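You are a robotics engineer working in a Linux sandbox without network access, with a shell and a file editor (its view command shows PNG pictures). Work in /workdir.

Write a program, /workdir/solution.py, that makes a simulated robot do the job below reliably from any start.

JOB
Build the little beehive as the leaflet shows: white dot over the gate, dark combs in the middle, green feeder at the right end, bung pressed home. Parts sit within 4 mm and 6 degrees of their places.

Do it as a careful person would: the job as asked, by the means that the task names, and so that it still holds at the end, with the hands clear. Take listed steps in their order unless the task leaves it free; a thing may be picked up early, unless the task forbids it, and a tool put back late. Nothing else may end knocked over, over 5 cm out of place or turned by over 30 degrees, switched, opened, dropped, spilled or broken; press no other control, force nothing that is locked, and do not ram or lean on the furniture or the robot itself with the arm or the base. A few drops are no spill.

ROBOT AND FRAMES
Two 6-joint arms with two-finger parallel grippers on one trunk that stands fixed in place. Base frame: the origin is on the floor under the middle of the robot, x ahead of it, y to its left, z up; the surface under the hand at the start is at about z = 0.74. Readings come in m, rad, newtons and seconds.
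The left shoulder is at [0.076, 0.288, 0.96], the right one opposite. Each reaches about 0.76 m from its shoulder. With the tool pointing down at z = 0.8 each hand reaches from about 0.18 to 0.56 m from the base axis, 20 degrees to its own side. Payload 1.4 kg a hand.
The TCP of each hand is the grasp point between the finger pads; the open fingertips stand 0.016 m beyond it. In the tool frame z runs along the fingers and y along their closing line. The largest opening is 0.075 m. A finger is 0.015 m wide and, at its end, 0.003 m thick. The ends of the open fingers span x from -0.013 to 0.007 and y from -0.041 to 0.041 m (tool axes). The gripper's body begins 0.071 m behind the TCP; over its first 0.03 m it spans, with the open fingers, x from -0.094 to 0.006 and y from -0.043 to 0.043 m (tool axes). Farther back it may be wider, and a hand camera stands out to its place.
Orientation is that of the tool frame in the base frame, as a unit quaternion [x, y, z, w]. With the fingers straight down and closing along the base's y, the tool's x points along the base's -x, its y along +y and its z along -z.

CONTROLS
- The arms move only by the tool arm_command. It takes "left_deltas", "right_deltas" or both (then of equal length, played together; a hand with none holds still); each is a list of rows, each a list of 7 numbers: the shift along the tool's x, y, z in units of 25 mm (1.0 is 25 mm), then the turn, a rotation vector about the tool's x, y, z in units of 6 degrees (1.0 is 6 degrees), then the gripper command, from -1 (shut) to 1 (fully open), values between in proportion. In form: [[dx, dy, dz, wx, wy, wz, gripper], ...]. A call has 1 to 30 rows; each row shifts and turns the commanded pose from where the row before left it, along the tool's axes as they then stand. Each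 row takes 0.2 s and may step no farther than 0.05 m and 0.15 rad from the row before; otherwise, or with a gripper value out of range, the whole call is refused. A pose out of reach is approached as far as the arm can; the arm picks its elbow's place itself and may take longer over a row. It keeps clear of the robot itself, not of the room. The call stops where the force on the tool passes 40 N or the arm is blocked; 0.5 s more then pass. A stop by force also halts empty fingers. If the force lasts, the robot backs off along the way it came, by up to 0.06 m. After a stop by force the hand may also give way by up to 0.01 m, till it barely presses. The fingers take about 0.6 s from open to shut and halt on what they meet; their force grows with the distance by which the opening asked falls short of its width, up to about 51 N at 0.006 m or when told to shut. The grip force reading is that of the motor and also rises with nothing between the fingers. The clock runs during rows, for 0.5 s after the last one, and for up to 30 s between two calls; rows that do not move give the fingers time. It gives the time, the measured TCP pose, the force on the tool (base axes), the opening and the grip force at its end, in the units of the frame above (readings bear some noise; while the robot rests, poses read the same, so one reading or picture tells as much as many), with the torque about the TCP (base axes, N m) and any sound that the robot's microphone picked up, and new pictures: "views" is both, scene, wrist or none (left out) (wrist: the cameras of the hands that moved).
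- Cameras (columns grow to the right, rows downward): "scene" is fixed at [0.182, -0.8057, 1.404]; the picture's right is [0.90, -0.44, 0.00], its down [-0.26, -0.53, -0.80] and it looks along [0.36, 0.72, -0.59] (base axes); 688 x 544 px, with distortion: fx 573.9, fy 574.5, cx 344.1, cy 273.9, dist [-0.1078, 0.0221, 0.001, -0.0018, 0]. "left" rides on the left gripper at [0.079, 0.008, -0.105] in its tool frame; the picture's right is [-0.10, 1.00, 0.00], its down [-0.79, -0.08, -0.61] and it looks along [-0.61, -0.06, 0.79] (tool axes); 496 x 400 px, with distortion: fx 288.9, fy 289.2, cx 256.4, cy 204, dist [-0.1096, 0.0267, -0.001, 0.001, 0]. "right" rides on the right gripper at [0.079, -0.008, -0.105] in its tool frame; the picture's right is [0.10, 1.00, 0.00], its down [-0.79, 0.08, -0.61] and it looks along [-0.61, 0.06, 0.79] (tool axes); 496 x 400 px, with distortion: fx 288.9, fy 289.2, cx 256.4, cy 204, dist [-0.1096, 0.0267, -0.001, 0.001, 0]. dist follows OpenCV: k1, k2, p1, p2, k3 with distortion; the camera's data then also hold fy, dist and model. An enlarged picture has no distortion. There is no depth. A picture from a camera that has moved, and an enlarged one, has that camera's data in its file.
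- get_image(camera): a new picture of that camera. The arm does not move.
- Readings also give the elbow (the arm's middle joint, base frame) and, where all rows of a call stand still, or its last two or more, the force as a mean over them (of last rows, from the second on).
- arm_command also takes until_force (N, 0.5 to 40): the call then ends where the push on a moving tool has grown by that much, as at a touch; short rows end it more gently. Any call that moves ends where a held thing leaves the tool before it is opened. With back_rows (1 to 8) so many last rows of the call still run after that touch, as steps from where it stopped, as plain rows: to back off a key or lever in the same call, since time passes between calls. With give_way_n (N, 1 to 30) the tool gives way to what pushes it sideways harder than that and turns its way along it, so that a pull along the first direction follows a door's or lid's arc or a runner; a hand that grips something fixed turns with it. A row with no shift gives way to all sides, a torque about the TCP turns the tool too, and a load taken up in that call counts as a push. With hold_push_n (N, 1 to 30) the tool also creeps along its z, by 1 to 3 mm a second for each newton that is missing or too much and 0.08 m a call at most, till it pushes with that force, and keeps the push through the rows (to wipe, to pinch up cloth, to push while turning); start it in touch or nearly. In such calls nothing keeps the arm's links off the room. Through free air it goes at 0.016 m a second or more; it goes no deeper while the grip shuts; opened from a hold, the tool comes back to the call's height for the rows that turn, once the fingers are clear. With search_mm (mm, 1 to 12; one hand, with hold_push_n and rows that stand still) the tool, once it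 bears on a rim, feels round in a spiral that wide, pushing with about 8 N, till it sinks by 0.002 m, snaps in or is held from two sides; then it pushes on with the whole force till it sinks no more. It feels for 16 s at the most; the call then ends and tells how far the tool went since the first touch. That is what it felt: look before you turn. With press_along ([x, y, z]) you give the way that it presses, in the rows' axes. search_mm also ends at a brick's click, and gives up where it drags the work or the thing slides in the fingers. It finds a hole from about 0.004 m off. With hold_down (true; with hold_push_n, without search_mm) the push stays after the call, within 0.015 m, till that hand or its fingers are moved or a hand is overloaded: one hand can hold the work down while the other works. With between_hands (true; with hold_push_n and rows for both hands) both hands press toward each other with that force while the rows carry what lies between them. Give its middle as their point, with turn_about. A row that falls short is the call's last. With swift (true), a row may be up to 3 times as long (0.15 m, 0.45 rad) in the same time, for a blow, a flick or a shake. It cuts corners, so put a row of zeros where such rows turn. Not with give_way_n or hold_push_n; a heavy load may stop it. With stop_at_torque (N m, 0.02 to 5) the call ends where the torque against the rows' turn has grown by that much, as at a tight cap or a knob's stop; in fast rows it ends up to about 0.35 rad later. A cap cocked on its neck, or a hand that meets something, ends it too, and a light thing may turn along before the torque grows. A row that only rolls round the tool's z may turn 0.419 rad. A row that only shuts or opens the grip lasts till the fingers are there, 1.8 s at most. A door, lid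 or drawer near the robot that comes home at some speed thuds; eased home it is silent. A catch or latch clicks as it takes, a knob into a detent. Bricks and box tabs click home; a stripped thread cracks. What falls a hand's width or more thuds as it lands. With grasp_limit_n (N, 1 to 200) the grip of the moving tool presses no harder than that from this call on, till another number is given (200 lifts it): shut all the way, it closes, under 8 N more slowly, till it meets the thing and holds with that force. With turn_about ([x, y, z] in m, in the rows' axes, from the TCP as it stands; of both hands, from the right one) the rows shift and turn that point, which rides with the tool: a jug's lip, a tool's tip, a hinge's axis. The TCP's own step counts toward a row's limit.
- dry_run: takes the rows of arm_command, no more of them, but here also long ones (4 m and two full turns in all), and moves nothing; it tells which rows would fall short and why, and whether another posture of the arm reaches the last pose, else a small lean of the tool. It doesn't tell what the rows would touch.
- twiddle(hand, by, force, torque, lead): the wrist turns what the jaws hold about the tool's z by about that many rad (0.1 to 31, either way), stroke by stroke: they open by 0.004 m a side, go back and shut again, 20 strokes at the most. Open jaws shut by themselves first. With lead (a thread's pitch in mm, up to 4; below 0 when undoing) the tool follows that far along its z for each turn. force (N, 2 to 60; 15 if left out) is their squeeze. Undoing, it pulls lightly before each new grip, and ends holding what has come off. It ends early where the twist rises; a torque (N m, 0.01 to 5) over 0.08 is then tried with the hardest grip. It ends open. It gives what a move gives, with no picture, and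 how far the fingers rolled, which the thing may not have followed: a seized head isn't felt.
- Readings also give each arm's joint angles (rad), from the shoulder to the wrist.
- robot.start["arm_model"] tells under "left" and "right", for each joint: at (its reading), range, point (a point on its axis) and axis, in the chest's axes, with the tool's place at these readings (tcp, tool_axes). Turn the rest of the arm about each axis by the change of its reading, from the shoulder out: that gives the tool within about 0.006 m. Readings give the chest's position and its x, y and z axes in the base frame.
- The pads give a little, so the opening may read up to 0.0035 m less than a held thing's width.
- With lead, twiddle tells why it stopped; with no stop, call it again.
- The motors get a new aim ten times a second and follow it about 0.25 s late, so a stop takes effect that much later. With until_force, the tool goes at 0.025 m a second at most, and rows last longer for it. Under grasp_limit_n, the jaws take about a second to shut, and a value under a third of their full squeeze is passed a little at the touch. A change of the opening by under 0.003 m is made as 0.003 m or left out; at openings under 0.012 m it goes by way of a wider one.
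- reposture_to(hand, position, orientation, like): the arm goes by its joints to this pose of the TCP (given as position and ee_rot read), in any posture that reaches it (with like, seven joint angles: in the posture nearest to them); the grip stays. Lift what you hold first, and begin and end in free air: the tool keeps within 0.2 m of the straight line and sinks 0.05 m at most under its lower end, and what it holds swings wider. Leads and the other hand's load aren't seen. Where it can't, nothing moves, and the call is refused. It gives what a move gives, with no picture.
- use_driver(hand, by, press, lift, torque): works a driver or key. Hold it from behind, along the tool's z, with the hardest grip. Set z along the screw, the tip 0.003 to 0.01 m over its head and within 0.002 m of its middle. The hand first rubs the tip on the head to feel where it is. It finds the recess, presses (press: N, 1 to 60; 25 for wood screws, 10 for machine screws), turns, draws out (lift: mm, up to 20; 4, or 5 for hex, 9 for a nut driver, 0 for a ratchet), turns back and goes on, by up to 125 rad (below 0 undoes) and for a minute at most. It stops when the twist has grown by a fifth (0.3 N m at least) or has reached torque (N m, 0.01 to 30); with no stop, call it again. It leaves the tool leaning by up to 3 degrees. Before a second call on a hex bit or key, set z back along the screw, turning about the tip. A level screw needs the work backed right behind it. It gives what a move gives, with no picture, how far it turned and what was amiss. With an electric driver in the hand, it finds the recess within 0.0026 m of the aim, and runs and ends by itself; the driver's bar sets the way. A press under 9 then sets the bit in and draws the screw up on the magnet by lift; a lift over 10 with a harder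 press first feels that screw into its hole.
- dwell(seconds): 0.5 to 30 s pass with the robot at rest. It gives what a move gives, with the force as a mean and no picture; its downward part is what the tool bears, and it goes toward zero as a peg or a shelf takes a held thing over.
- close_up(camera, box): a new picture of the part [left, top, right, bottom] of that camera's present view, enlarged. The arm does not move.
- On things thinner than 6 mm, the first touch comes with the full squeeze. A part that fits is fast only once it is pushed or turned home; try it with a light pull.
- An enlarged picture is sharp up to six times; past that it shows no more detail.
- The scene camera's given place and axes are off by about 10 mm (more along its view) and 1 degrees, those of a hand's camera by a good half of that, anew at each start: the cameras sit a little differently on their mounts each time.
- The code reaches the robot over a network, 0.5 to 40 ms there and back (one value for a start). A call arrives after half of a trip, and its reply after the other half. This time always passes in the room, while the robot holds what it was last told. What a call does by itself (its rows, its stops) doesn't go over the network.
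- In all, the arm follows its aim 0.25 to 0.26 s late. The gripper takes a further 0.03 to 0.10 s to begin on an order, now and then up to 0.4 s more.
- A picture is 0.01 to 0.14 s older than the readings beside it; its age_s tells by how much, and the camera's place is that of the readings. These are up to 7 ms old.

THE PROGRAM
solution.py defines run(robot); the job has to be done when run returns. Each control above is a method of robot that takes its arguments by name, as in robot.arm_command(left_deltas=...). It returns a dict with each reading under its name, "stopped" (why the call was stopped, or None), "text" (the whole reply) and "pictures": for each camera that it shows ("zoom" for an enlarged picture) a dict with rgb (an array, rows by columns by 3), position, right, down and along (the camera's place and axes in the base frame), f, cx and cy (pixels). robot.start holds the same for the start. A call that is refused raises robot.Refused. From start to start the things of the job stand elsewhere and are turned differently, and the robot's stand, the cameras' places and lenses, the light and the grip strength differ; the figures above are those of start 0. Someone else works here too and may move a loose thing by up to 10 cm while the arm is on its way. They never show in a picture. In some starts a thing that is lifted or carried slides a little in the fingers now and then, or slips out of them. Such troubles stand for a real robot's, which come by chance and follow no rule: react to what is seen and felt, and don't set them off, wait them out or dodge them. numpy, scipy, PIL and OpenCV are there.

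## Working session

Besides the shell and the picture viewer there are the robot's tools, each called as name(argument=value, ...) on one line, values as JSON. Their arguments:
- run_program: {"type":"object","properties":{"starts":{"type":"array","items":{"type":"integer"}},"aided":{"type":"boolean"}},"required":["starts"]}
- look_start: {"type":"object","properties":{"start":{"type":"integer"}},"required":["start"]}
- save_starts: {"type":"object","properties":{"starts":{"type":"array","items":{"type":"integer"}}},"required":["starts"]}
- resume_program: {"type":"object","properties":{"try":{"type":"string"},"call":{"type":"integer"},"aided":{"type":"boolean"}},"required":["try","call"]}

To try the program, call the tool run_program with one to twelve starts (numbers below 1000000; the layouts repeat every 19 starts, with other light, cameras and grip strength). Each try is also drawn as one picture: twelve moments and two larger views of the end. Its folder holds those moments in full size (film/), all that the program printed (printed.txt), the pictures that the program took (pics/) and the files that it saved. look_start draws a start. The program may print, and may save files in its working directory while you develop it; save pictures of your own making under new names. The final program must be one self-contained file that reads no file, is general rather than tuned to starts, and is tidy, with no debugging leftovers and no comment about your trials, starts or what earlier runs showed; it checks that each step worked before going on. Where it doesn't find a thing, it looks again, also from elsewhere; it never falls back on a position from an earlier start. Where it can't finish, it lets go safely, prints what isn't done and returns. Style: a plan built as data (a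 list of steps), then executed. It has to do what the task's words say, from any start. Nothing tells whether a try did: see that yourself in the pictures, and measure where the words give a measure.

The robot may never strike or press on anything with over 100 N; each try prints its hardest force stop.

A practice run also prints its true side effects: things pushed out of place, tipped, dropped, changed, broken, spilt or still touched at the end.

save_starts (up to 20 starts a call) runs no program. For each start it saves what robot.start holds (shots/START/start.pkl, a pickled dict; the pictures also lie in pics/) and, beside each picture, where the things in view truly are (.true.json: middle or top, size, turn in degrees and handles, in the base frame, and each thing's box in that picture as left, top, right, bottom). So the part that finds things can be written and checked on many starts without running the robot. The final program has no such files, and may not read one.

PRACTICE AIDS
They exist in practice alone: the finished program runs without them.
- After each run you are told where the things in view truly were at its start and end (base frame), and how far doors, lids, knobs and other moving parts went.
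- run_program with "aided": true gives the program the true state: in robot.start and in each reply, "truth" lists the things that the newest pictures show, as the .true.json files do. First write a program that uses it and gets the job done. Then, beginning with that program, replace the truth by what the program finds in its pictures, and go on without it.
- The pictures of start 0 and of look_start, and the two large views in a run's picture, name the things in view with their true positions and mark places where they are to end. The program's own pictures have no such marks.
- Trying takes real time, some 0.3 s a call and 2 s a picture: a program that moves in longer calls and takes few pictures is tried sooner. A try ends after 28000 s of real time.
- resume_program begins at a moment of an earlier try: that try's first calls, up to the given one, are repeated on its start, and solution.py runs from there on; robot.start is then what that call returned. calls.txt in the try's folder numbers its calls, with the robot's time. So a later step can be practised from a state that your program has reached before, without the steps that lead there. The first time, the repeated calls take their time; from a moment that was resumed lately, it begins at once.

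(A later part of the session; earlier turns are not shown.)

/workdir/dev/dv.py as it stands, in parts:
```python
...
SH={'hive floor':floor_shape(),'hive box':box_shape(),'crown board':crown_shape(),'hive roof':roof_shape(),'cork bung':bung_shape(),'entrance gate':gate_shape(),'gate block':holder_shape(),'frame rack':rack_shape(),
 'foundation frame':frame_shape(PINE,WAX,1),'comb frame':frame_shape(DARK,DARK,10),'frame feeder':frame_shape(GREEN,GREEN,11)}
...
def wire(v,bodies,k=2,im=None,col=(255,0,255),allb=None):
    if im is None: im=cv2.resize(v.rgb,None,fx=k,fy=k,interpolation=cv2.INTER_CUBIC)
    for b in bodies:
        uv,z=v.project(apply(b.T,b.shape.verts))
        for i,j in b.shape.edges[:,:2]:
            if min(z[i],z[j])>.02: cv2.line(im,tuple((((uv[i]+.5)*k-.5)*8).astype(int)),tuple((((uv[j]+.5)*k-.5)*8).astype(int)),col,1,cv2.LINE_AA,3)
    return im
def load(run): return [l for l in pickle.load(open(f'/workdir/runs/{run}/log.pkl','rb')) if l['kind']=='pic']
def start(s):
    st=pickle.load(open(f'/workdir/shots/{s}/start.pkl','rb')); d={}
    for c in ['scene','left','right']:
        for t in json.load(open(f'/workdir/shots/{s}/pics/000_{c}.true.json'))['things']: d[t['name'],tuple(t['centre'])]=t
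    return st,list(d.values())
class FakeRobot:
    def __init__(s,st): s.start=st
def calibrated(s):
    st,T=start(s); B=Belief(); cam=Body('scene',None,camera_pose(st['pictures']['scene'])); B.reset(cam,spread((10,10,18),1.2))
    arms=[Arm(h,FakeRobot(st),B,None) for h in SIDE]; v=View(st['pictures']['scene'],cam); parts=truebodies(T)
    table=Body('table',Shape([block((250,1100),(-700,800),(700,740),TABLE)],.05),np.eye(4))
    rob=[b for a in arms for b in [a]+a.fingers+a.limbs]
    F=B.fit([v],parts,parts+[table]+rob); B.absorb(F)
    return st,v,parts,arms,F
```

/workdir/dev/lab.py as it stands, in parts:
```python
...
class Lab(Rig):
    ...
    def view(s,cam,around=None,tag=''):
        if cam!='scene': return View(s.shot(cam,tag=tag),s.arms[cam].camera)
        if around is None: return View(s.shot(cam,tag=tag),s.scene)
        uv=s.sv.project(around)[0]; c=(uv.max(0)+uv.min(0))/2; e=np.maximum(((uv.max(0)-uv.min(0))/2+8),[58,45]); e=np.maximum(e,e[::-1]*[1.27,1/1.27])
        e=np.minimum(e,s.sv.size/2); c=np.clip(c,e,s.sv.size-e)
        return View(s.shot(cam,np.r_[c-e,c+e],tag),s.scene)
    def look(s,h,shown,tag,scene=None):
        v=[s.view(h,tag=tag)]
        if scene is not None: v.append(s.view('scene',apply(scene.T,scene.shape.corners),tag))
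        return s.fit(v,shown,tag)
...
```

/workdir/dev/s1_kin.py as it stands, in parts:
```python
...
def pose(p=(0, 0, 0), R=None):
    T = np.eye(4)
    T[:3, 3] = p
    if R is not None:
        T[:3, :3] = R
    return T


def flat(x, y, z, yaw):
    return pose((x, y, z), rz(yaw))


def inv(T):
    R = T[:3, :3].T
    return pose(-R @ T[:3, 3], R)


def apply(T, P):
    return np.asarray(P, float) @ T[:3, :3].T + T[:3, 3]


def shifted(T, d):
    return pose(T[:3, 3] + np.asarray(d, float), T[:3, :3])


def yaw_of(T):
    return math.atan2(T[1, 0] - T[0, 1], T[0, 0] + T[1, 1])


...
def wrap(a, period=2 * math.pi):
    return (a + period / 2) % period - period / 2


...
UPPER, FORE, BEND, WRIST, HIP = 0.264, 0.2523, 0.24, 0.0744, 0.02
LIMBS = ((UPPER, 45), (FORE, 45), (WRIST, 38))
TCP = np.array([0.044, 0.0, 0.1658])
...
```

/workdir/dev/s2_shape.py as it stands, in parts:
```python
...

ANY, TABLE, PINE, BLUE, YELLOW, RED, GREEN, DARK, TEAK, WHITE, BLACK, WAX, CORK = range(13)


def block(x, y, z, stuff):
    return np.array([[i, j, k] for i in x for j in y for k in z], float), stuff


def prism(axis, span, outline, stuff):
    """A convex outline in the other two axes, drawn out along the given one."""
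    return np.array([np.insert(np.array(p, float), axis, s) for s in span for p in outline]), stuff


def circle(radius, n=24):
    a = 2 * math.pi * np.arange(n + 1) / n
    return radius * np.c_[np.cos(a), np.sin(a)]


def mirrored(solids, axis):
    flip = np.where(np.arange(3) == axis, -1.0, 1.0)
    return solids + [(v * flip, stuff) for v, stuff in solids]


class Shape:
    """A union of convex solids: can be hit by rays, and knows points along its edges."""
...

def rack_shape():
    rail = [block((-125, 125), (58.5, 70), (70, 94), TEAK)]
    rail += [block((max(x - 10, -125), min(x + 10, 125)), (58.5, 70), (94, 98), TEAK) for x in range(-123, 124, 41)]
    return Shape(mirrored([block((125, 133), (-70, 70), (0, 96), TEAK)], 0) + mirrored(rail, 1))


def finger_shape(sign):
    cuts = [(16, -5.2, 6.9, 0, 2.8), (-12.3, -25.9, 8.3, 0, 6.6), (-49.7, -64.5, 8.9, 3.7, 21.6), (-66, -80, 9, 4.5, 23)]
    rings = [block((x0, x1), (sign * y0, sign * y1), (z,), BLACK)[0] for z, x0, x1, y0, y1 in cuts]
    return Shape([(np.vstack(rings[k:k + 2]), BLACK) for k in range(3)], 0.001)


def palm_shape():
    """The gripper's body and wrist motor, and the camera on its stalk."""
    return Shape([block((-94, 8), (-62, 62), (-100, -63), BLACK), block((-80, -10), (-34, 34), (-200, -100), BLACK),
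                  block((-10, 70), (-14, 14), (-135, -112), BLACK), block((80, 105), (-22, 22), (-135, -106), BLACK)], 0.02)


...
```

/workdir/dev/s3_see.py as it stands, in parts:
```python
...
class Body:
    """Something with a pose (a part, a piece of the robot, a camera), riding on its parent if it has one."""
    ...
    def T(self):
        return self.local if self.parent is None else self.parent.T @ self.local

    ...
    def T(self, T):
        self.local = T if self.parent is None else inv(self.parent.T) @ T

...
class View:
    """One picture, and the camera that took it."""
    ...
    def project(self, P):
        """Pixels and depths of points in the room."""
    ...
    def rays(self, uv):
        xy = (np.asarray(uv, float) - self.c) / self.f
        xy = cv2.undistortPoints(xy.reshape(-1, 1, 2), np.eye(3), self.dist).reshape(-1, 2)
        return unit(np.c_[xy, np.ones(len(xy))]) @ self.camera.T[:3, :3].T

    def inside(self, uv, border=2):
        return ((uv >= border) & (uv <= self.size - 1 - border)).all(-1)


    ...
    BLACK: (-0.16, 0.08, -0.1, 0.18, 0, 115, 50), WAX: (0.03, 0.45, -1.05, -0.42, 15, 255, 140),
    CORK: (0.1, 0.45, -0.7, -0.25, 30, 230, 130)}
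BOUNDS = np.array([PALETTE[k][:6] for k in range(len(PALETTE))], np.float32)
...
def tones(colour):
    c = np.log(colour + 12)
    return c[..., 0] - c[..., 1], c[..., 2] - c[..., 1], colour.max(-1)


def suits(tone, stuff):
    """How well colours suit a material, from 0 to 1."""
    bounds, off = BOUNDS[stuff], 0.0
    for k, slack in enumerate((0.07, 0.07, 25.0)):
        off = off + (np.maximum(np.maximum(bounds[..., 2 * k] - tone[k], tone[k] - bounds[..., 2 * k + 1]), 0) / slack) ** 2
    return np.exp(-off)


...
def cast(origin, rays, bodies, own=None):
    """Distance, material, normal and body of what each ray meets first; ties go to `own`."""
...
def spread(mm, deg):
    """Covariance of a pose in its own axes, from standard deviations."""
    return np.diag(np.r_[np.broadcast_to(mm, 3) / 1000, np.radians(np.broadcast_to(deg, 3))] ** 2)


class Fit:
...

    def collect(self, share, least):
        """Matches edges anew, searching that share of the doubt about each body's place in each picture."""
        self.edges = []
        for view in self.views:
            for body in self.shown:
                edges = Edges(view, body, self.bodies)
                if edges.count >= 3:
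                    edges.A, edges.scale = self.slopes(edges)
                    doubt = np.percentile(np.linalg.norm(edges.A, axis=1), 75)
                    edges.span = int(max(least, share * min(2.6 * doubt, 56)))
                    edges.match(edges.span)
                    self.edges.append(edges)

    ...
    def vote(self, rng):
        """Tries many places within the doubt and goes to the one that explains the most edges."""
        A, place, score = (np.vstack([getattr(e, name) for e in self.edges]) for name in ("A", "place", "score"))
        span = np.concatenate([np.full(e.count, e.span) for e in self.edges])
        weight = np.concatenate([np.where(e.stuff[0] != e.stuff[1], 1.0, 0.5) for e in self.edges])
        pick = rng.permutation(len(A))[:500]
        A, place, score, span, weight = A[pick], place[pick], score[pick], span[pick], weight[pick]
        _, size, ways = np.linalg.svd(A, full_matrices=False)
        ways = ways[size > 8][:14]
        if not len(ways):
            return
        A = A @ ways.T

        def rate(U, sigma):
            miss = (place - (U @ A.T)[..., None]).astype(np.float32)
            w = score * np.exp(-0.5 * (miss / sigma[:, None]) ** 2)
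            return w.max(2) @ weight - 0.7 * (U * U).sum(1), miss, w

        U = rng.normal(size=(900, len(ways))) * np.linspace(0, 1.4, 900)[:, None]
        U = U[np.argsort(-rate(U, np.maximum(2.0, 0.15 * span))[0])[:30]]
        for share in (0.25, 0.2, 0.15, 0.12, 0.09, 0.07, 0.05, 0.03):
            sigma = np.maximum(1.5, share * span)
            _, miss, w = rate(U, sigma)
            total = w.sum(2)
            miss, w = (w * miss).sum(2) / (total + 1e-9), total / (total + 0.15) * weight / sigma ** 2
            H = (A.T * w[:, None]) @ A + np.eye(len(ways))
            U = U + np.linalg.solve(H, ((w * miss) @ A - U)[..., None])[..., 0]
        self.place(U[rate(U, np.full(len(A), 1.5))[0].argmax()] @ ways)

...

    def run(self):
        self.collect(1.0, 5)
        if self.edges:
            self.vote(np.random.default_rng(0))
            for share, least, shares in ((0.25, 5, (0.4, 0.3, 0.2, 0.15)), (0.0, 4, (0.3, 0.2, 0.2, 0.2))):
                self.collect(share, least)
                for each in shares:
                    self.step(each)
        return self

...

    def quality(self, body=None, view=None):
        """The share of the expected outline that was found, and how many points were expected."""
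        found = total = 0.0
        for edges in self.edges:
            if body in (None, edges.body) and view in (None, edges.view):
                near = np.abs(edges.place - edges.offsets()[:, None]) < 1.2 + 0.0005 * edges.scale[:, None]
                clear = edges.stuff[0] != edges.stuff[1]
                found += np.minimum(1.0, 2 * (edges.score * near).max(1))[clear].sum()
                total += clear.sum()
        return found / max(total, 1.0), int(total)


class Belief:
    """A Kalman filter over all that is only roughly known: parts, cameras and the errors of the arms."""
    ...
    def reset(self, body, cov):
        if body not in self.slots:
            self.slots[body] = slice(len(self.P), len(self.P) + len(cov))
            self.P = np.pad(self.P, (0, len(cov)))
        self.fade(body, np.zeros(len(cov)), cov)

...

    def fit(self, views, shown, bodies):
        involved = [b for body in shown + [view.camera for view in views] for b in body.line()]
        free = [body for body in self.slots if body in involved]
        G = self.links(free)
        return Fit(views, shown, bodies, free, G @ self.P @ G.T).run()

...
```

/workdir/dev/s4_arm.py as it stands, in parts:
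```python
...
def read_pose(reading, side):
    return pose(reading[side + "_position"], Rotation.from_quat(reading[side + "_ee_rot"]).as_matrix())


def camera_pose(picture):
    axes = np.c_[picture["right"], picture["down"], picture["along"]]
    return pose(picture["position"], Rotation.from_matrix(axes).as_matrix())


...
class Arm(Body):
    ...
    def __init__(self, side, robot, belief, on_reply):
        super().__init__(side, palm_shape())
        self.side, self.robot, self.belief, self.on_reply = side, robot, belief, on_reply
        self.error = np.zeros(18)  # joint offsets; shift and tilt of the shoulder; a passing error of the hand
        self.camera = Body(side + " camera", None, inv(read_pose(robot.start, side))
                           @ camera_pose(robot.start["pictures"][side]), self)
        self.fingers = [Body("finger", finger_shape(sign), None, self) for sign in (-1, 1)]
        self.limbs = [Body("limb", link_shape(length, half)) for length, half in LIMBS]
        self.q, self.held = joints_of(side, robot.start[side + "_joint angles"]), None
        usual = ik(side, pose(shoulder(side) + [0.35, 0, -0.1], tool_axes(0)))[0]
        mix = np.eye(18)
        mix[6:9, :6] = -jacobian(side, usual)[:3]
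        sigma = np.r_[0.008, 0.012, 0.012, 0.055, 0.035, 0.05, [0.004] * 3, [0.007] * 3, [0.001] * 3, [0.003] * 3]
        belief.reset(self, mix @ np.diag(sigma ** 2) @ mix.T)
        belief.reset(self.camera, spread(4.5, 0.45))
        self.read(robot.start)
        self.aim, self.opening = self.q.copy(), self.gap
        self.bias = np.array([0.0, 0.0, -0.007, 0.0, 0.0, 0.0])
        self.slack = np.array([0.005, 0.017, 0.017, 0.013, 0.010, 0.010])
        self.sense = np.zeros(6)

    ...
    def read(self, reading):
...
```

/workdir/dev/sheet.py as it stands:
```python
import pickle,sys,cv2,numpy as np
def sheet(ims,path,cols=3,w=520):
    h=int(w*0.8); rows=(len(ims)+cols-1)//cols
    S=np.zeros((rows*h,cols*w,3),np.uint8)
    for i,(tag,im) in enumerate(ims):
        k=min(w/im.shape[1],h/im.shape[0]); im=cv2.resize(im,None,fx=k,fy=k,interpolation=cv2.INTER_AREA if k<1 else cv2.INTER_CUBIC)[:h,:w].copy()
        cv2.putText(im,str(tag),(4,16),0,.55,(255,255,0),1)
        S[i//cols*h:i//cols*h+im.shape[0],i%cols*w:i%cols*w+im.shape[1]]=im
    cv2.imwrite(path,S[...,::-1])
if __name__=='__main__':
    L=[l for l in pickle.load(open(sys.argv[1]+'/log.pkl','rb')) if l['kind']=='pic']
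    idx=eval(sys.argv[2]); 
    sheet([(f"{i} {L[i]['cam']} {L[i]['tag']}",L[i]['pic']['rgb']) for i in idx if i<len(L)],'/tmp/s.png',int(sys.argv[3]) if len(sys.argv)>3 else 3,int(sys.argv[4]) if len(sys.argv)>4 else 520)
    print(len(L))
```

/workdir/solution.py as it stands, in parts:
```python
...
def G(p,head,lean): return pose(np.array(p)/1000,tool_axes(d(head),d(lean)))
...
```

View /tmp/s.png

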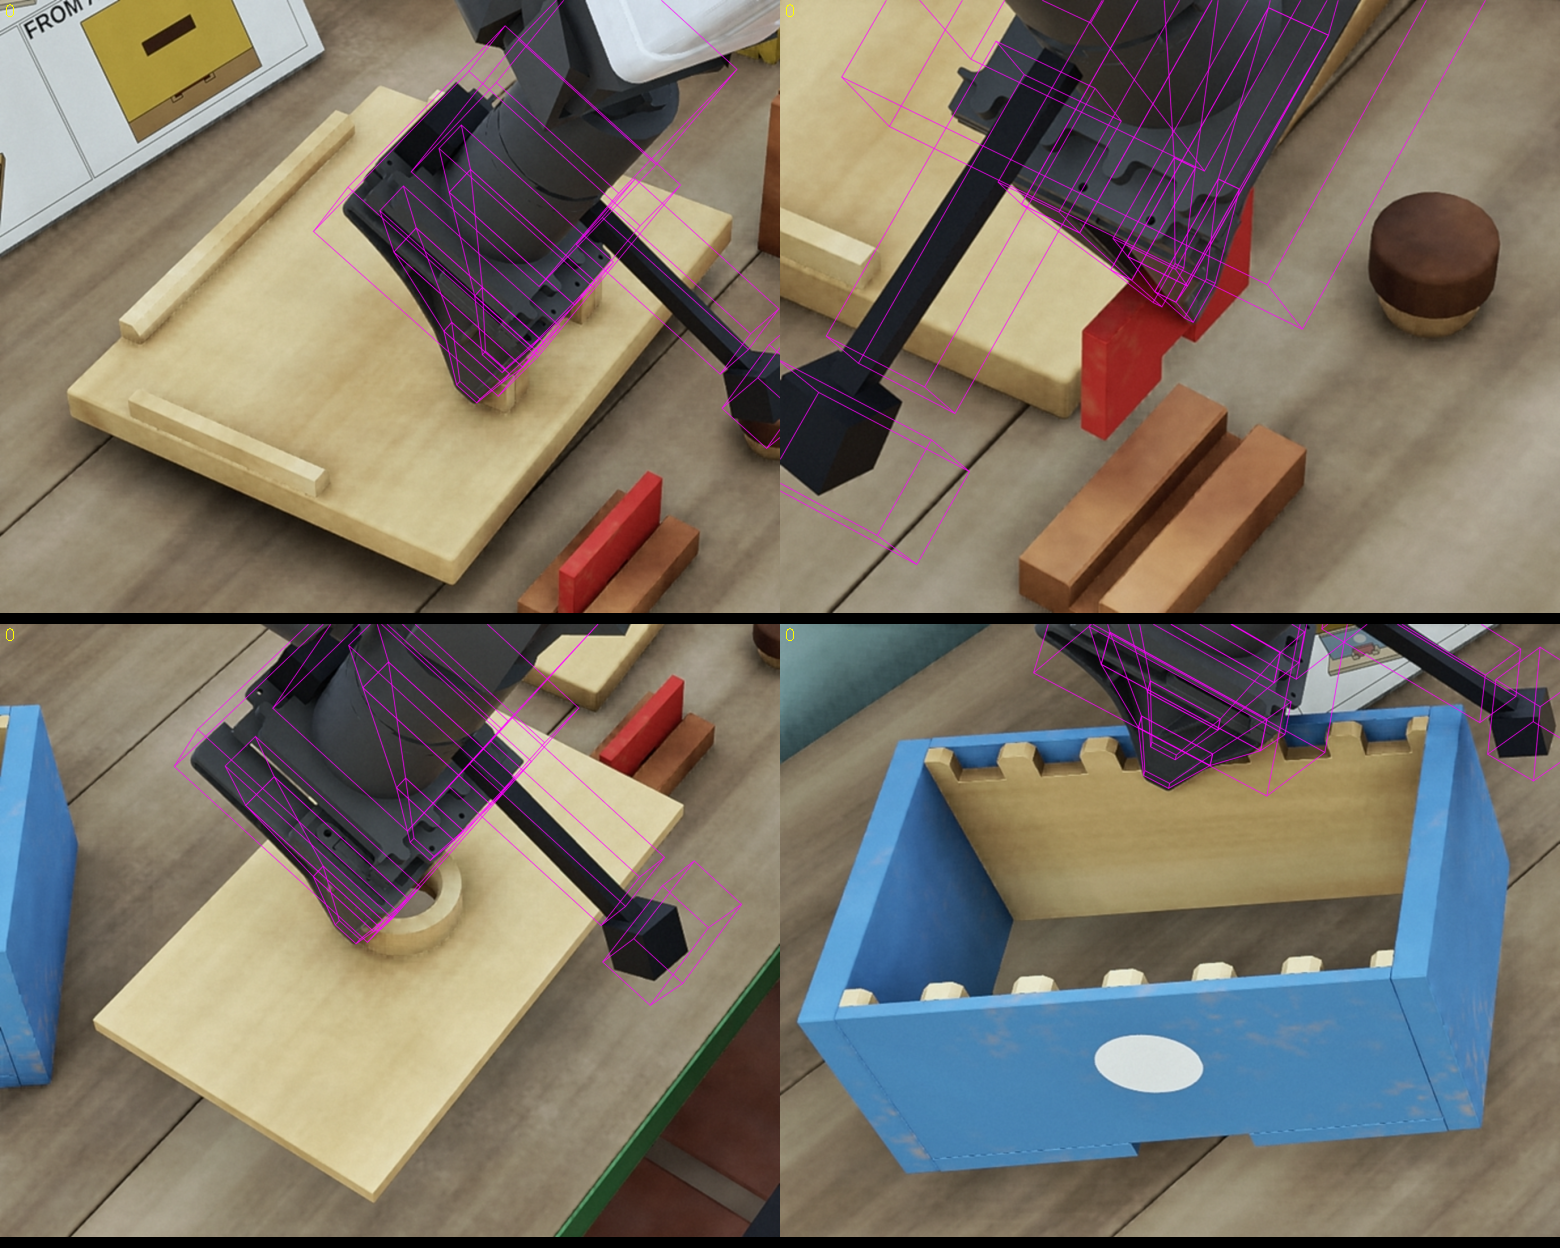

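```bash
cd /workdir/dev; python3 - <<'E'
import re
s=open('s2_shape.py').read()
a=s.index('def palm_shape'); 
s=s[:a]+'''def palm_shape(camera):
    """The gripper's body and motor, and the camera on its stalk."""
    cube = apply(camera, block((-12.5, 12.5), (-12.5, 12.5), (-19, 6), BLACK)[0] / 1000) * 1000
    ends = [block((x,), (y - 6, y + 6), (z - 6, z + 6), BLACK)[0] for x, y, z in ((-16, 0, -110), cube.mean(0))]
    motor = prism(2, (-200, -90), circle(31, 8)[:-1] + [-44, 0], BLACK)
    return Shape([block((-94, 6), (-43, 43), (-92, -64), BLACK), block((-100, -72), (-22, 22), (-118, -92), BLACK),
                  motor, (np.vstack(ends), BLACK), (cube, BLACK)], 0.012)


def link_shape(length, half, nose):
    return Shape([block((-half - nose, half), (-half, half), (-half, 1000 * length + half), ANY)], 0.04)


def leaflet_shape():
    board = prism(0, (-210, 210), [(-96.5, 0), (-93, 0), (55, 263), (52, 265)], WHITE)
    return Shape([board, block((-210, 210), (-90, 96.5), (0, 2), ANY)], 0.003)
'''
open('s2_shape.py','w').write(s)
s=open('s1_kin.py').read()
s=s.replace("LIMBS = ((UPPER, 45), (FORE, 45), (WRIST, 38))","LIMBS = ((UPPER, 42, 0), (FORE, 38, 15), (WRIST, 35, 45))")
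open('s1_kin.py','w').write(s)
s=open('s4_arm.py').read()
s=s.replace('''        super().__init__(side, palm_shape())
''','''        mount = inv(read_pose(robot.start, side)) @ camera_pose(robot.start["pictures"][side])
        super().__init__(side, palm_shape(mount))
''').replace('''Body(side + " camera", None, inv(read_pose(robot.start, side))
                           @ camera_pose(robot.start["pictures"][side]), self)''','Body(side + " camera", None, mount, self)').replace('link_shape(length, half)) for length, half in LIMBS','link_shape(*size)) for size in LIMBS')
open('s4_arm.py','w').write(s)
E
cat > t15.py <<'E'
from dv import *
ims=[]
st=start(9)[0]; mount=inv(read_pose(st,'left'))@camera_pose(st['pictures']['left'])
for o in pickle.load(open('/tmp/hands.pkl','rb'))[:4]:
    v=View(o['pic'],Body('c',None,o['cam'])); T,g,limbs=o['hands']['left']
    B=[Body('p',palm_shape(mount),T)]+[Body('f',finger_shape(s),T@pose((0,s*g/2,0))) for s in(-1,1)]
    ims.append((0,wire(v,B,2)))
for s in (4,12):
    st,v,parts,arms,F=calibrated(s); ims.append((s,wire(v,[b for a in arms for b in [a]+a.fingers+a.limbs],3)[:800,:1000]))
sheet(ims,'/tmp/s.png',2,700)
E
python3 t15.py
```

```text
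(no output)
```

View /tmp/s.png

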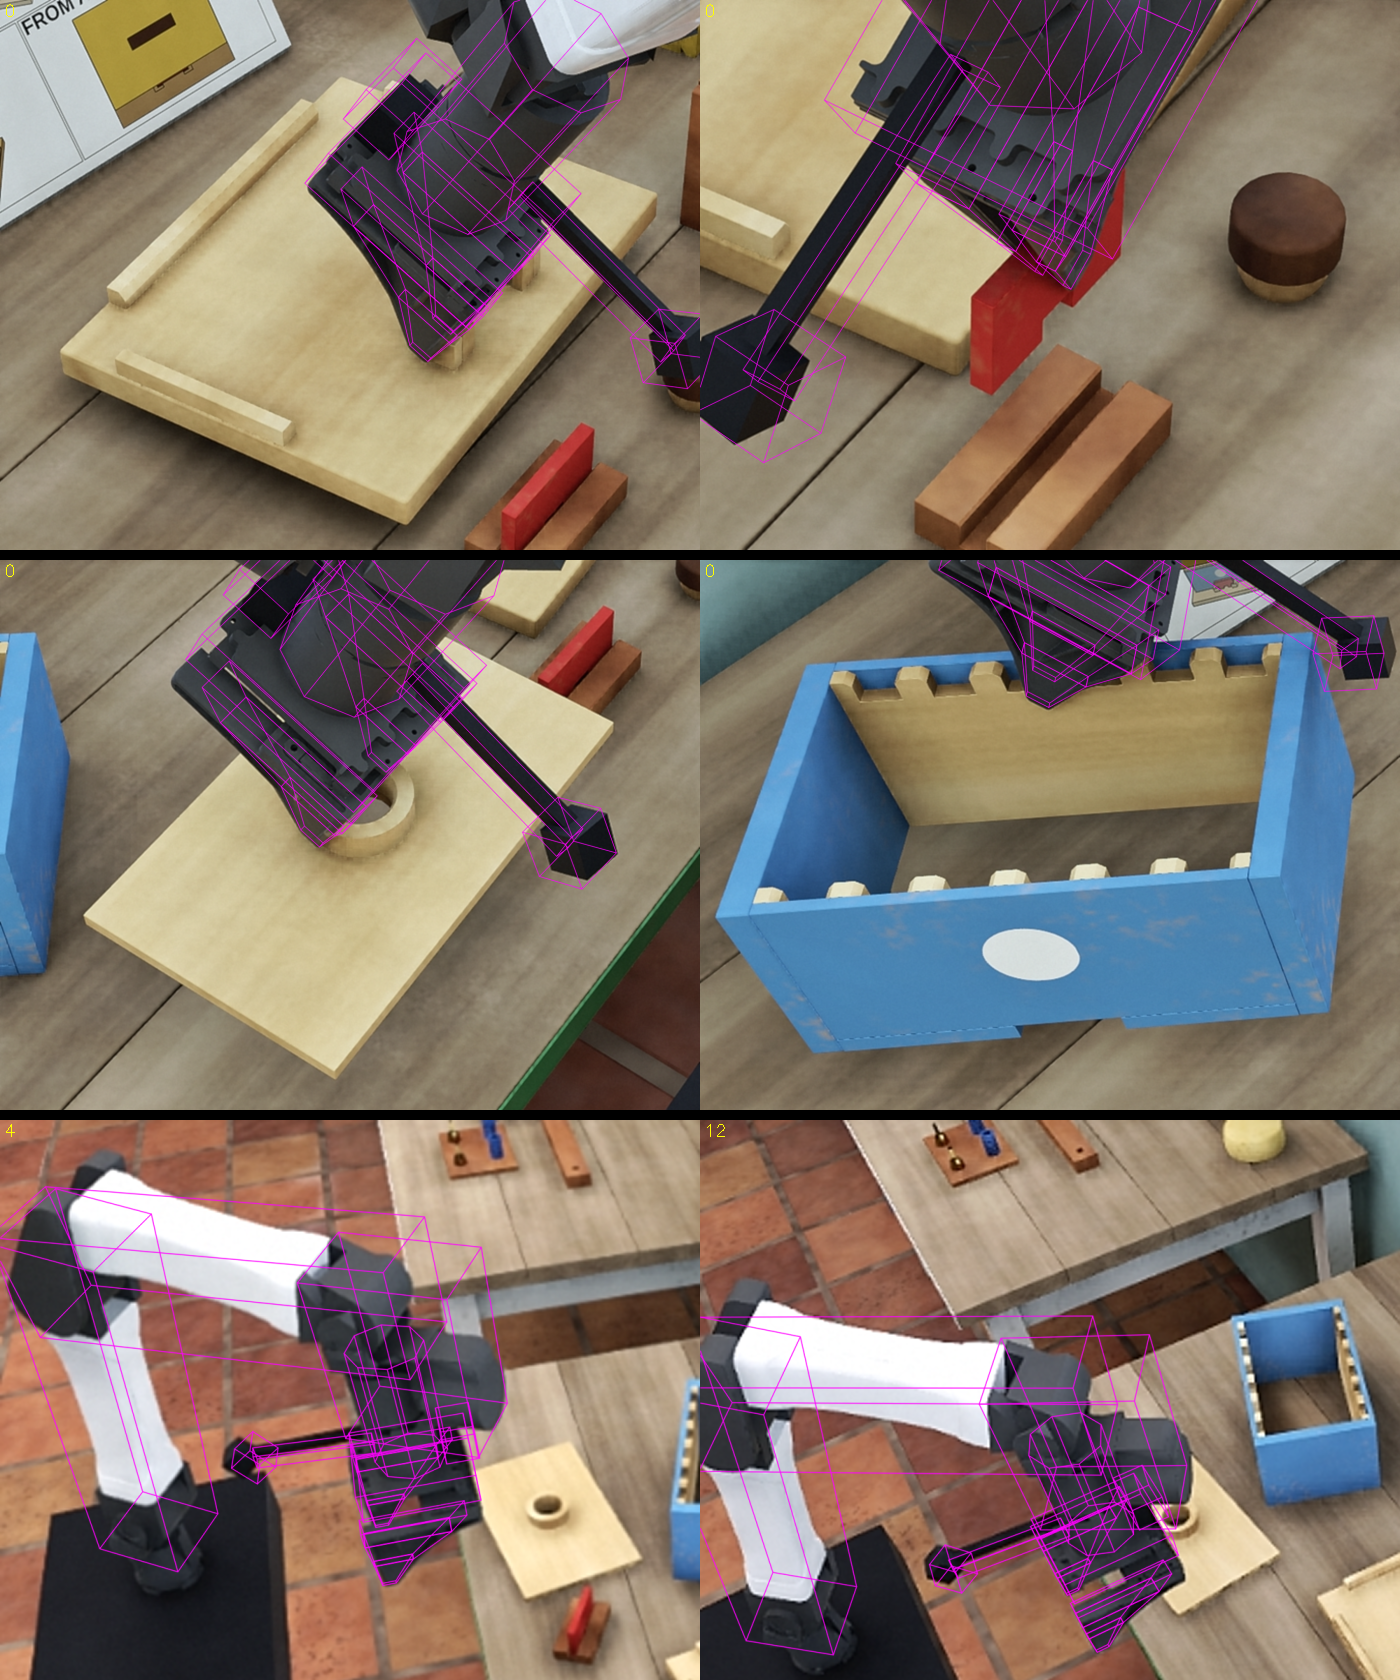

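```bash
cd /workdir/dev; python3 - <<'E'
s=open('s2_shape.py').read()
s=s.replace("block((-12.5, 12.5), (-12.5, 12.5), (-19, 6), BLACK)","block((-12.5, 12.5), (-12.5, 12.5), (-25, -0.5), BLACK)").replace("((-16, 0, -110), cube.mean(0))","((-16, 0, -114), cube.mean(0))")
open('s2_shape.py','w').write(s)
s=open('s1_kin.py').read()
s=s.replace("(FORE, 38, 15)","(FORE, 38, 25)")
open('s1_kin.py','w').write(s)
E
cat > t16.py <<'E'
# colour statistics per material in scene pictures, relative to the table's median
from dv import *
import glob
data={}
table=Body('table',Shape([block((420,820),(-400,500),(700,740),TABLE)],.05),np.eye(4))
for s in sorted(int(p.split('/')[-1]) for p in glob.glob('/workdir/shots/*')):
    st,v,parts,arms,F=calibrated(s)
    uv=np.stack(np.meshgrid(np.arange(0,688,2),np.arange(0,544,2)),-1).reshape(-1,2)
    rob=[b for a in arms for b in [a]+a.fingers+a.limbs]
    t,stuff,n,who=cast(v.camera.T[:3,3],v.rays(uv),parts+[table]+rob)
    stuff[who>len(parts)]=-1; stuff[who<0]=-1
    lab=(stuff*2+(n[:,2]>.7)).reshape(272,344).astype(np.float32); ok=(cv2.erode(lab,np.ones((3,3)))==cv2.dilate(lab,np.ones((3,3)))).ravel()
    c=v.soft[uv[:,1],uv[:,0]]; ref=np.median(c[ok&(stuff==TABLE)],0)
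    data[s]=dict(c=c[ok],stuff=stuff[ok],top=n[ok,2]>.7,ref=ref,T=v.camera.T)
    print(s,ref,np.round(F.quality(),2))
pickle.dump(data,open('/tmp/col.pkl','wb'))
names='ANY TABLE PINE BLUE YELLOW RED GREEN DARK TEAK WHITE BLACK WAX CORK'.split()
for k in range(1,13):
  for top in (1,0):
    X=[]
    for d in data.values():
        c=np.log(d['c'][(d['stuff']==k)&(d['top']==top)]+12)-np.log(d['ref']+12); X.append(np.c_[c[:,0]-c[:,1],c[:,2]-c[:,1],c[:,1]])
    X=np.vstack(X)
    if len(X)>20: print(names[k],top,len(X),*[np.percentile(X[:,i],[2,15,50,85,98]) for i in range(3)])
E
ls ../shots | wc -l; python3 t16.py
```

```text
19
0 [123.05 105.92  85.32] [  0.87 454.  ]
1 [132.76 116.75  92.95] [  0.83 491.  ]
2 [134.68 120.37  98.32] [  0.81 350.  ]
3 [122.36 105.53  82.77] [  0.73 268.  ]
4 [153.15 131.43 107.45] [  0.75 498.  ]
5 [137.78 117.15  91.98] [  0.85 399.  ]
6 [125.45 110.96  89.53] [  0.82 360.  ]
7 [136.01 118.03  94.69] [  0.73 443.  ]
8 [147.63 132.34 108.53] [  0.78 376.  ]
9 [137.78 125.98 104.1 ] [  0.91 344.  ]
10 [132.88 115.45  94.44] [  0.73 389.  ]
11 [129.66 111.12  89.89] [  0.85 249.  ]
12 [148.14 127.28 105.42] [  0.75 484.  ]
13 [137.45 122.81 100.7 ] [  0.76 323.  ]
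14 [139.7  125.13  99.31] [  0.79 349.  ]
15 [134.35 108.95  85.75] [  0.75 348.  ]
16 [183.91 157.13 125.12] [  0.79 414.  ]
17 [151.33 118.93  93.11] [  0.78 490.  ]
18 [169.24 149.72 121.08] [  0.79 460.  ]
TABLE 1 62017 [-0.13 -0.04 -0.    0.02  0.05] [-0.08 -0.02  0.01  0.04  0.18] [-0.55 -0.21  0.    0.18  0.52]
TABLE 0 1004 [-0.03 -0.02 -0.    0.02  0.04] [-0.06 -0.02  0.    0.02  0.04] [-0.58 -0.43 -0.08  0.11  0.22]
PINE 1 34370 [-0.1  -0.05 -0.03 -0.01  0.02] [-0.14 -0.1  -0.06 -0.03  0.01] [0.29 0.38 0.46 0.54 0.61]
PINE 0 2704 [-0.01  0.02  0.04  0.08  0.14] [-0.29 -0.22 -0.18 -0.14 -0.07] [-0.72 -0.25  0.04  0.18  0.3 ]
BLUE 1 119 [-0.58 -0.56 -0.54 -0.52 -0.49] [0.39 0.39 0.41 0.43 0.43] [0.21 0.23 0.29 0.32 0.34]
BLUE 0 9006 [-0.67 -0.64 -0.61 -0.56 -0.48] [0.44 0.47 0.52 0.57 0.61] [-0.81 -0.36 -0.09  0.03  0.13]
YELLOW 1 36512 [-0.1  -0.07 -0.06 -0.04 -0.01] [-0.56 -0.48 -0.42 -0.38 -0.35] [0.26 0.4  0.5  0.57 0.62]
YELLOW 0 6754 [-0.04 -0.02  0.03  0.09  0.13] [-0.79 -0.72 -0.65 -0.6  -0.56] [-0.54 -0.17  0.05  0.21  0.31]
RED 0 63 [1.05 1.15 1.21 1.27 1.32] [0.   0.03 0.06 0.09 0.15] [-1.56 -1.46 -1.36 -1.25 -1.01]
GREEN 1 1103 [-0.86 -0.84 -0.79 -0.75 -0.7 ] [-0.31 -0.28 -0.25 -0.22 -0.17] [0.21 0.24 0.29 0.35 0.38]
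GREEN 0 578 [-0.85 -0.65 -0.5  -0.32 -0.15] [-0.5  -0.38 -0.29 -0.16 -0.04] [-2.13 -1.82 -1.54 -1.1  -0.19]
DARK 1 3655 [0.15 0.18 0.22 0.25 0.28] [-0.11 -0.06 -0.03  0.01  0.05] [-0.9  -0.77 -0.66 -0.52 -0.37]
DARK 0 1771 [-0.15  0.03  0.26  0.37  0.41] [-0.38 -0.26 -0.18 -0.08  0.06] [-2.14 -1.89 -1.61 -1.3  -1.11]
TEAK 1 488 [0.15 0.2  0.29 0.38 0.41] [-0.26 -0.23 -0.19 -0.15 -0.11] [-0.71 -0.56 -0.22 -0.01  0.12]
TEAK 0 5897 [0.23 0.25 0.27 0.32 0.41] [-0.29 -0.23 -0.2  -0.18 -0.13] [-1.45 -0.69 -0.45 -0.3  -0.19]
WHITE 0 71 [-0.15 -0.15 -0.14 -0.11 -0.11] [0.17 0.17 0.19 0.19 0.2 ] [0.51 0.51 0.55 0.67 0.67]
WAX 0 1562 [0.02 0.06 0.12 0.17 0.24] [-0.74 -0.67 -0.56 -0.46 -0.29] [-1.55 -1.3  -0.92 -0.59 -0.38]
```

```bash
cd /workdir/dev; python3 - <<'E'
s=open('s3_see.py').read()
s=s.replace('''    def collect(self, share, least):
        """Matches edges anew, searching that share of the doubt about each body's place in each picture."""''','''    def collect(self, share, least, most):
        """Matches edges anew, searching that share of the doubt about each body's place in each picture."""''')
s=s.replace("min(2.6 * doubt, 56)","min(2.6 * doubt, most)")
s=s.replace('''        ways = ways[size > 8][:14]
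        if not len(ways):
            return
''','''        ways, size = ways[size > 8][:14], size[size > 8][:14]
        if not len(ways):
            return
''')
s=s.replace('''        U = rng.normal(size=(900, len(ways))) * np.linspace(0, 1.4, 900)[:, None]
''','''        U = rng.normal(size=(900, len(ways))) * np.linspace(0, 1.4, 900)[:, None]
        U *= np.minimum(1.0, 0.4 * np.linalg.norm(span) / size)
''')
s=s.replace('''    def run(self):
        self.collect(1.0, 5)''','''    def run(self, span):
        self.collect(1.0, 5, span)''').replace("self.collect(share, least)","self.collect(share, least, span)")
s=s.replace('''    def fit(self, views, shown, bodies):''','''    def fit(self, views, shown, bodies, span=56):''').replace("G @ self.P @ G.T).run()","G @ self.P @ G.T).run(span)")
s=s.replace('''    def quality(self, body=None, view=None):
        """The share of the expected outline that was found, and how many points were expected."""''','''    def quality(self, body=None, view=None, creases=False):
        """The share of the expected outline that was found, and how many points were expected."""''').replace("clear = edges.stuff[0] != edges.stuff[1]","clear = (edges.stuff[0] != edges.stuff[1]) | creases")
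open('s3_see.py','w').write(s)
s=open('s2_shape.py').read()
s=s.replace("ANY, TABLE, PINE, BLUE, YELLOW, RED, GREEN, DARK, TEAK, WHITE, BLACK, WAX, CORK = range(13)","TABLE_Z = 0.74\nANY, TABLE, PINE, BLUE, YELLOW, RED, GREEN, DARK, TEAK, WHITE, BLACK, WAX, CORK, BAR = range(14)")
s=s.replace('''def rack_shape():
''','''def rack_shape(loaded=False):
    bars = [block((x - 9, x + 9), (-66, 66), (94, 106), BAR) for x in RACK_SLOTS] * loaded
    bars += [block((x - 7, x + 7), (-55, 55), (9, 94), ANY) for x in RACK_SLOTS] * loaded
''').replace("TEAK)], 0) + mirrored(rail, 1))","TEAK)], 0) + mirrored(rail, 1) + bars)").replace("def block(x, y, z, stuff)","def block(x, y, z, stuff)",1).replace("TABLE_Z = 0.74\n","TABLE_Z = 0.74\nRACK_SLOTS = 41 * (np.arange(6) - 2.5)\n")
open('s2_shape.py','w').write(s)
s=open('s3_see.py').read()
s=s.replace("CORK: (0.1, 0.45, -0.7, -0.25, 30, 230, 130)}","CORK: (0.1, 0.45, -0.7, -0.25, 30, 230, 130), BAR: (-0.85, 0.62, -0.7, -0.08, 5, 255, 130)}")
open('s3_see.py','w').write(s)
E
cat > s5_find.py <<'E'
from s4_arm import *  #dev

# ---------------------------------------------------------------- searching pictures by colour

# Lit and shaded looks of each material beside the table: log(red/green), log(blue/green), log(green), and their spreads.
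LOOKS = np.array([
    (TABLE, 0, 0, -0.03, 0.05, 0.06, 0.25), (TABLE, -0.03, 0.02, -0.5, 0.06, 0.07, 0.25),
    (PINE, -0.03, -0.07, 0.46, 0.06, 0.07, 0.14), (PINE, 0.04, -0.2, 0, 0.06, 0.07, 0.3),
    (CORK, 0.08, -0.22, -0.2, 0.08, 0.08, 0.4), (BLUE, -0.6, 0.5, -0.05, 0.13, 0.13, 0.6),
    (YELLOW, -0.06, -0.43, 0.5, 0.07, 0.1, 0.2), (YELLOW, 0.03, -0.65, 0.05, 0.08, 0.12, 0.35),
    (RED, 1.05, 0.05, -1, 0.25, 0.15, 0.5), (GREEN, -0.79, -0.25, 0.29, 0.15, 0.12, 0.3),
    (GREEN, -0.6, -0.3, -0.7, 0.2, 0.15, 0.7), (DARK, 0.22, -0.03, -0.66, 0.08, 0.08, 0.25),
    (DARK, 0.26, -0.18, -1.5, 0.15, 0.15, 0.45), (TEAK, 0.28, -0.2, -0.3, 0.09, 0.07, 0.35),
    (WHITE, -0.14, 0.19, 0.5, 0.07, 0.08, 0.28), (WAX, 0.12, -0.56, -0.6, 0.1, 0.15, 0.55)])


def pixels(lo, hi, step):
    return np.stack(np.meshgrid(np.arange(lo[0], hi[0], step), np.arange(lo[1], hi[1], step)), -1)


def on_table(eye, rays):
    return eye + rays * ((TABLE_Z - eye[2]) / np.minimum(rays[:, 2:], -0.02))


class Colours:
    """Which material each pixel of a view shows, and where the known things leave that unexplained."""
    STEP = 2

    def __init__(self, view, clutter):
        self.view, self.eye = view, view.camera.T[:3, 3]
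        uv = pixels((0, 0), view.size, self.STEP)
        self.size, self.rays = uv.shape[:2], view.rays(uv.reshape(-1, 2))
        colour = view.soft[::self.STEP, ::self.STEP].reshape(-1, 3)
        hidden = cast(self.eye, self.rays, clutter)[0].reshape(self.size).astype(np.float32)
        self.hidden = cv2.erode(hidden, np.ones((5, 5))).ravel()
        inner = (np.abs(on_table(self.eye, self.rays)[:, :2] - [0.64, 0.05]) < [0.28, 0.55]).all(1)
        bare = inner & np.isinf(self.hidden) & (suits(tones(colour), TABLE) > 0.6)
        c = np.log(colour + 12) - np.log((np.median(colour[bare], 0) if bare.sum() > 300 else [138, 120, 97]) + np.array(12))
        c = np.c_[c[:, 0] - c[:, 1], c[:, 2] - c[:, 1], c[:, 1]]
        like = np.zeros((BAR + 1, len(c)), np.float32)
        for stuff, *look in LOOKS:
            like[int(stuff)] = np.maximum(like[int(stuff)], np.exp(-0.5 * (((c - look[:3]) / look[3:]) ** 2).sum(1)))
        self.like = like / (like.max(0) + 0.02)
        self.like[BAR] = self.like[[PINE, GREEN, DARK]].max(0)
        self.like[ANY] = 0.4
        self.explain([])

    def explain(self, known):
        t, stuff, _, _ = cast(self.eye, self.rays, known)
        self.near = np.minimum(t + 0.01, self.hidden)
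        self.gain = self.like - np.maximum(self.like[stuff, np.arange(len(t))], 0.4)
        self.gain[ANY], self.gain[TABLE] = 0.0, 0.6 * np.where(np.isinf(t), self.gain[TABLE], 0.0)

    def rate(self, P, stuff, table=None):
        """For points (..., n, 3): how much better their materials suit the picture than what is known."""
        uv, z = self.view.project(P)
        cell = np.clip(np.rint(uv / self.STEP).astype(int), 0, np.array(self.size[::-1]) - 1)
        index = cell[..., 1] * self.size[1] + cell[..., 0]
        seen = self.view.inside(uv, 0) & (z > 0.02) & (np.linalg.norm(P - self.eye, axis=-1) < self.near[index])
        return (self.gain if table is None else table)[stuff, index] * seen

    def template(self, shape, T):
        """Points that the view would show of a shape and of the table round it, their materials and their area."""
        uv = self.view.project(apply(T, shape.corners))[0]
        lo, hi = uv.min(0), uv.max(0)
        step = math.sqrt(np.prod(hi - lo)) / 22
        grid = pixels(lo - 3 * step, hi + 3 * step, step)
        rays = self.view.rays(grid.reshape(-1, 2))
        t, stuff, _, who = cast(self.eye, rays, [Body("", shape, T)])
        near = cv2.dilate((who == 0).reshape(grid.shape[:2]).astype(np.uint8), np.ones((5, 5))).ravel() > 0
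        P = np.where((who == 0)[:, None], self.eye + np.minimum(t, 9)[:, None] * rays, on_table(self.eye, rays))
        area = (step * np.linalg.norm(T[:3, 3] - self.eye) / self.view.f[0]) ** 2
        return P[near], np.where(who == 0, stuff, TABLE)[near], area

    def score(self, shape, T):
        """The mean gain over what a shape would cover."""
        P, stuff, _ = self.template(shape, T)
        return self.rate(P, stuff).sum() / max((stuff > TABLE).sum(), 1)

    def candidates(self, shape, rest, turns, centre, reach, count=3):
        """The likeliest poses of a shape that stands as `rest` does, within reach of a point."""
        step = max(0.005, shape.radius / 12)

        def poses(xy, yaws):
            return [flat(*xy, 0, yaw) @ rest for yaw in yaws]

        def shifts(half, pitch):
            return np.pad(pixels(-half, half + pitch / 2, pitch).reshape(-1, 2), ((0, 0), (0, 1)))

        yaws = np.arange(0, 2 * math.pi / turns, math.radians(10))
        parts = [self.template(shape, T)[:2] for T in poses(centre, yaws[::3])]
        P, stuff = (np.concatenate(each) for each in zip(*parts))
        few = np.random.default_rng(0).permutation(len(P))[:260]
        grid = shifts(np.array(reach), 1.5 * step)
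        rough = self.rate(P[few] + grid[:, None], stuff[few]).sum(1)
        found, near = [], shifts(np.full(2, 4 * step), step)
        for _ in range(count):
            peak = grid[rough.argmax()]
            rough[np.linalg.norm(grid - peak, axis=1) < 5 * step] = -np.inf
            options = []
            for T in poses(centre + peak[:2], yaws):
                P, stuff, area = self.template(shape, T)
                gain = area * self.rate(P + near[:, None], stuff).sum(1)
                options.append((gain.max(), shifted(T, near[gain.argmax()])))
            found.append(max(options, key=lambda option: option[0]))
        return sorted(found, key=lambda option: -option[0])
E
cat > t17.py <<'E'
from dv import *
from s5_find import *
S=eval(sys.argv[1]); out={}; ims=[]
LE=leaflet_shape(); RK=rack_shape(True)
for s in S:
    t0=time.time(); st,v,parts,arms,F=calibrated(s)
    rob=[b for a in arms for b in [a]+a.fingers+a.limbs]; known=[]; o=f'{s} '
    C=Colours(v,rob)
    for name,shape,turns,z in [('leaflet',LE,1,0),('hive box',0,1,0),('hive roof',0,2,0),('frame rack',RK,2,0),('hive floor',0,1,0),('crown board',0,2,0),('entrance gate',0,2,.006),('gate block',0,2,0),('cork bung',0,36,0)]:
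        shape=shape or SH[name]
        c=C.candidates(shape,pose((0,0,.74+z)),turns,np.array([.62 if name!='leaflet' else .85,.05]),(.36,.62) if name!='leaflet' else (.25,.4))
        T=c[0][1]; b=Body(name,shape,T); sc=C.score(shape,T)
        if name=='leaflet':
            B=Belief(); B.reset(b,spread((15,15,.3),(.05,.05,6))); F=B.fit([v],[b],[b]+parts+rob); out[s]=b.T; o+=f'L {b.T[:2,3]} {math.degrees(yaw_of(b.T)):.0f} q{F.quality()[0]:.2f} '; C=Colours(v,rob+[b]); leaf=b
        else:
            known.append(b); C.explain(known); t=[p for p in parts if p.name==name]
            if t: o+=f"| {name[-4:]} {np.linalg.norm(T[:2,3]-t[0].T[:2,3])*1e3:.0f} {math.degrees(wrap(yaw_of(T)-yaw_of(t[0].T),2*math.pi/turns)):.0f} {sc:.2f} {c[1][0]/c[0][0]:.1f}"
    print(o,f'{time.time()-t0:.0f}s',flush=True); ims.append((s,wire(v,known+[leaf],1)))
pickle.dump(out,open('/tmp/leaf.pkl','wb')); sheet(ims[:9],'/tmp/s.png',3,520)
E
python3 t17.py "range(19)"
```

```text
0 L [ 0.89 -0.03] -84 q0.96 |  box 3 -3 0.27 1.0| roof 4 2 0.62 0.9| rack 14 2 0.46 0.3| loor 9 176 0.62 1.0| oard 35 4 0.22 1.0| gate 601 -90 0.06 1.0| lock 473 30 0.51 1.0| bung 3 2 0.45 0.9 7s
1 L [0.84 0.09] -93 q0.92 |  box 232 162 0.09 1.0| roof 5 -1 0.61 0.9| rack 1 -2 0.60 0.2| loor 2 1 0.49 0.9| oard 3 -2 0.38 1.0| gate 5 7 0.28 0.2| lock 2 7 0.27 0.2| bung 4 -2 0.67 0.3 6s
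2 L [0.9  0.08] -93 q0.92 |  box 47 147 0.04 0.8| roof 2 4 0.60 0.9| rack 3 1 0.61 0.2| loor 5 -0 0.34 0.9| oard 673 8 0.13 0.9| gate 855 -66 0.18 0.9| lock 246 4 0.30 1.0| bung 3 4 0.63 0.6 7s
3 L [0.93 0.08] -79 q1.00 |  box 10 1 0.42 0.1| roof 3 2 0.57 1.0| rack 185 -20 0.27 0.9| loor 11 5 0.53 1.0| oard 716 13 0.12 0.9| gate 241 16 0.05 1.0| lock 527 86 0.49 1.0| bung 393 -2 0.49 1.0 6s
4 L [0.94 0.05] -87 q0.92 |  box 10 -10 0.47 0.1| roof 5 0 0.71 1.0| rack 529 13 0.34 1.0| loor 7 -178 0.73 1.0| oard 493 -90 0.15 1.0| gate 742 -42 0.15 0.9| lock 403 -62 0.46 0.9| bung 3 -4 0.56 0.8 6s
5 L [0.86 0.13] -88 q0.93 |  box 11 3 0.12 1.0| roof 7 -4 0.65 0.9| rack 2 -4 0.59 0.7| loor 8 -2 0.62 1.0| oard 822 -66 0.12 0.9| gate 619 43 0.06 1.0| lock 9 3 0.07 1.0| bung 7 1 0.49 0.8 6s
6 L [0.95 0.14] -48 q0.13 |  box 485 -103 0.03 0.4| roof 6 -1 0.43 0.8| rack 394 -80 0.02 0.8| loor 3 3 0.37 1.0| oard 713 2 0.13 0.9| gate 846 -3 0.04 1.0| lock 490 87 0.43 1.0| bung 3 3 0.61 0.8 6s
7 L [0.9  0.19] -90 q0.94 |  box 8 4 0.53 0.1| roof 2 -3 0.64 0.9| rack 7 -3 0.38 0.7| loor 8 4 0.72 0.8| oard 693 27 0.15 1.0| gate 678 -7 0.11 0.8| lock 356 73 0.48 1.0| bung 133 -4 0.41 1.0 6s
8 L [0.99 0.03] -93 q0.94 |  box 8 -179 0.45 0.1| roof 3 5 0.65 1.0| rack 328 13 0.34 0.9| loor 11 -2 0.30 0.9| oard 5 0 0.47 0.9| gate 410 -2 0.08 0.7| lock 330 58 0.42 1.0| bung 5 1 0.64 0.7 6s
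9 L [0.84 0.14] -98 q0.95 |  box 5 -0 0.59 0.6| roof 54 83 0.27 1.0| rack 377 -4 0.29 0.8| loor 316 175 0.35 0.9| oard 329 88 0.16 0.9| gate 491 69 0.16 0.7| lock 278 29 0.40 1.0| bung 2 -0 0.62 0.6 6s
10 L [0.85 0.26] -87 q0.98 |  box 5 -2 0.47 1.0| roof 1 -1 0.65 0.9| rack 8 -4 0.36 0.6| loor 9 4 0.72 1.0| oard 12 6 0.39 0.9| gate 610 84 0.12 1.0| lock 4 4 0.31 0.7| bung 572 3 0.48 0.9 6s
11 L [0.85 0.03] -91 q0.96 |  box 29 -75 0.05 1.0| roof 5 -2 0.64 0.9| rack 265 -68 0.17 0.4| loor 143 99 0.10 1.0| oard 414 14 0.08 1.0| gate 157 -89 0.05 0.9| lock 372 -89 0.52 1.0| bung 2 -3 0.61 0.6 6s
12 L [0.96 0.01] -90 q0.94 |  box 3 -0 0.59 0.1| roof 4 -3 0.67 1.0| rack 6 2 0.55 0.7| loor 1 3 0.77 1.0| oard 7 4 0.39 0.9| gate 175 72 0.11 1.0| lock 261 42 0.46 1.0| bung 2 -3 0.54 0.8 6s
13 L [0.88 0.  ] -90 q0.97 |  box 57 13 0.10 0.5| roof 9 4 0.66 1.0| rack 7 4 0.65 0.7| loor 32 -84 0.26 1.0| oard 777 -68 0.13 0.9| gate 209 62 0.10 0.7| lock 462 52 0.16 0.9| bung 2 0 0.61 0.9 6s
14 L [0.82 0.15] -94 q0.90 |  box 12 -8 0.09 1.0| roof 5 -1 0.48 0.9| rack 3 -4 0.56 0.1| loor 5 -4 0.46 1.0| oard 742 9 0.13 0.7| gate 46 -3 0.19 0.7| lock 3 7 0.22 0.9| bung 5 4 0.63 0.2 6s
15 L [0.89 0.08] -93 q0.94 |  box 9 4 0.55 1.0| roof 9 -4 0.52 1.0| rack 338 -75 0.28 0.8| loor 394 -77 0.26 0.8| oard 324 -1 0.17 1.0| gate 880 73 0.12 0.9| lock 220 53 0.44 1.0| bung 3 -3 0.44 0.9 6s
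16 L [0.94 0.05] -89 q0.93 |  box 4 6 0.47 0.9| roof 5 4 0.74 1.0| rack 7 -2 0.41 0.7| loor 5 6 0.67 0.9| oard 5 1 0.44 1.0| gate 680 -65 0.18 1.0| lock 262 75 0.43 1.0| bung 3 -4 0.63 0.7 6s
17 L [ 0.96 -0.11] -87 q0.89 |  box 8 -1 0.54 1.0| roof 7 0 0.59 1.0| rack 3 -3 0.57 0.5| loor 10 5 0.65 1.0| oard 6 1 0.69 0.9| gate 642 -6 0.06 0.9| lock 568 44 0.52 0.9| bung 2 4 0.60 0.7 7s
18 L [ 0.94 -0.03] -89 q0.93 |  box 6 5 0.50 0.8| roof 5 -5 0.66 1.0| rack 294 -70 0.30 1.0| loor 399 -57 0.36 1.0| oard 412 4 0.21 0.9| gate 536 -42 0.10 0.9| lock 183 -82 0.44 1.0| bung 822 2 0.37 1.0 7s
```

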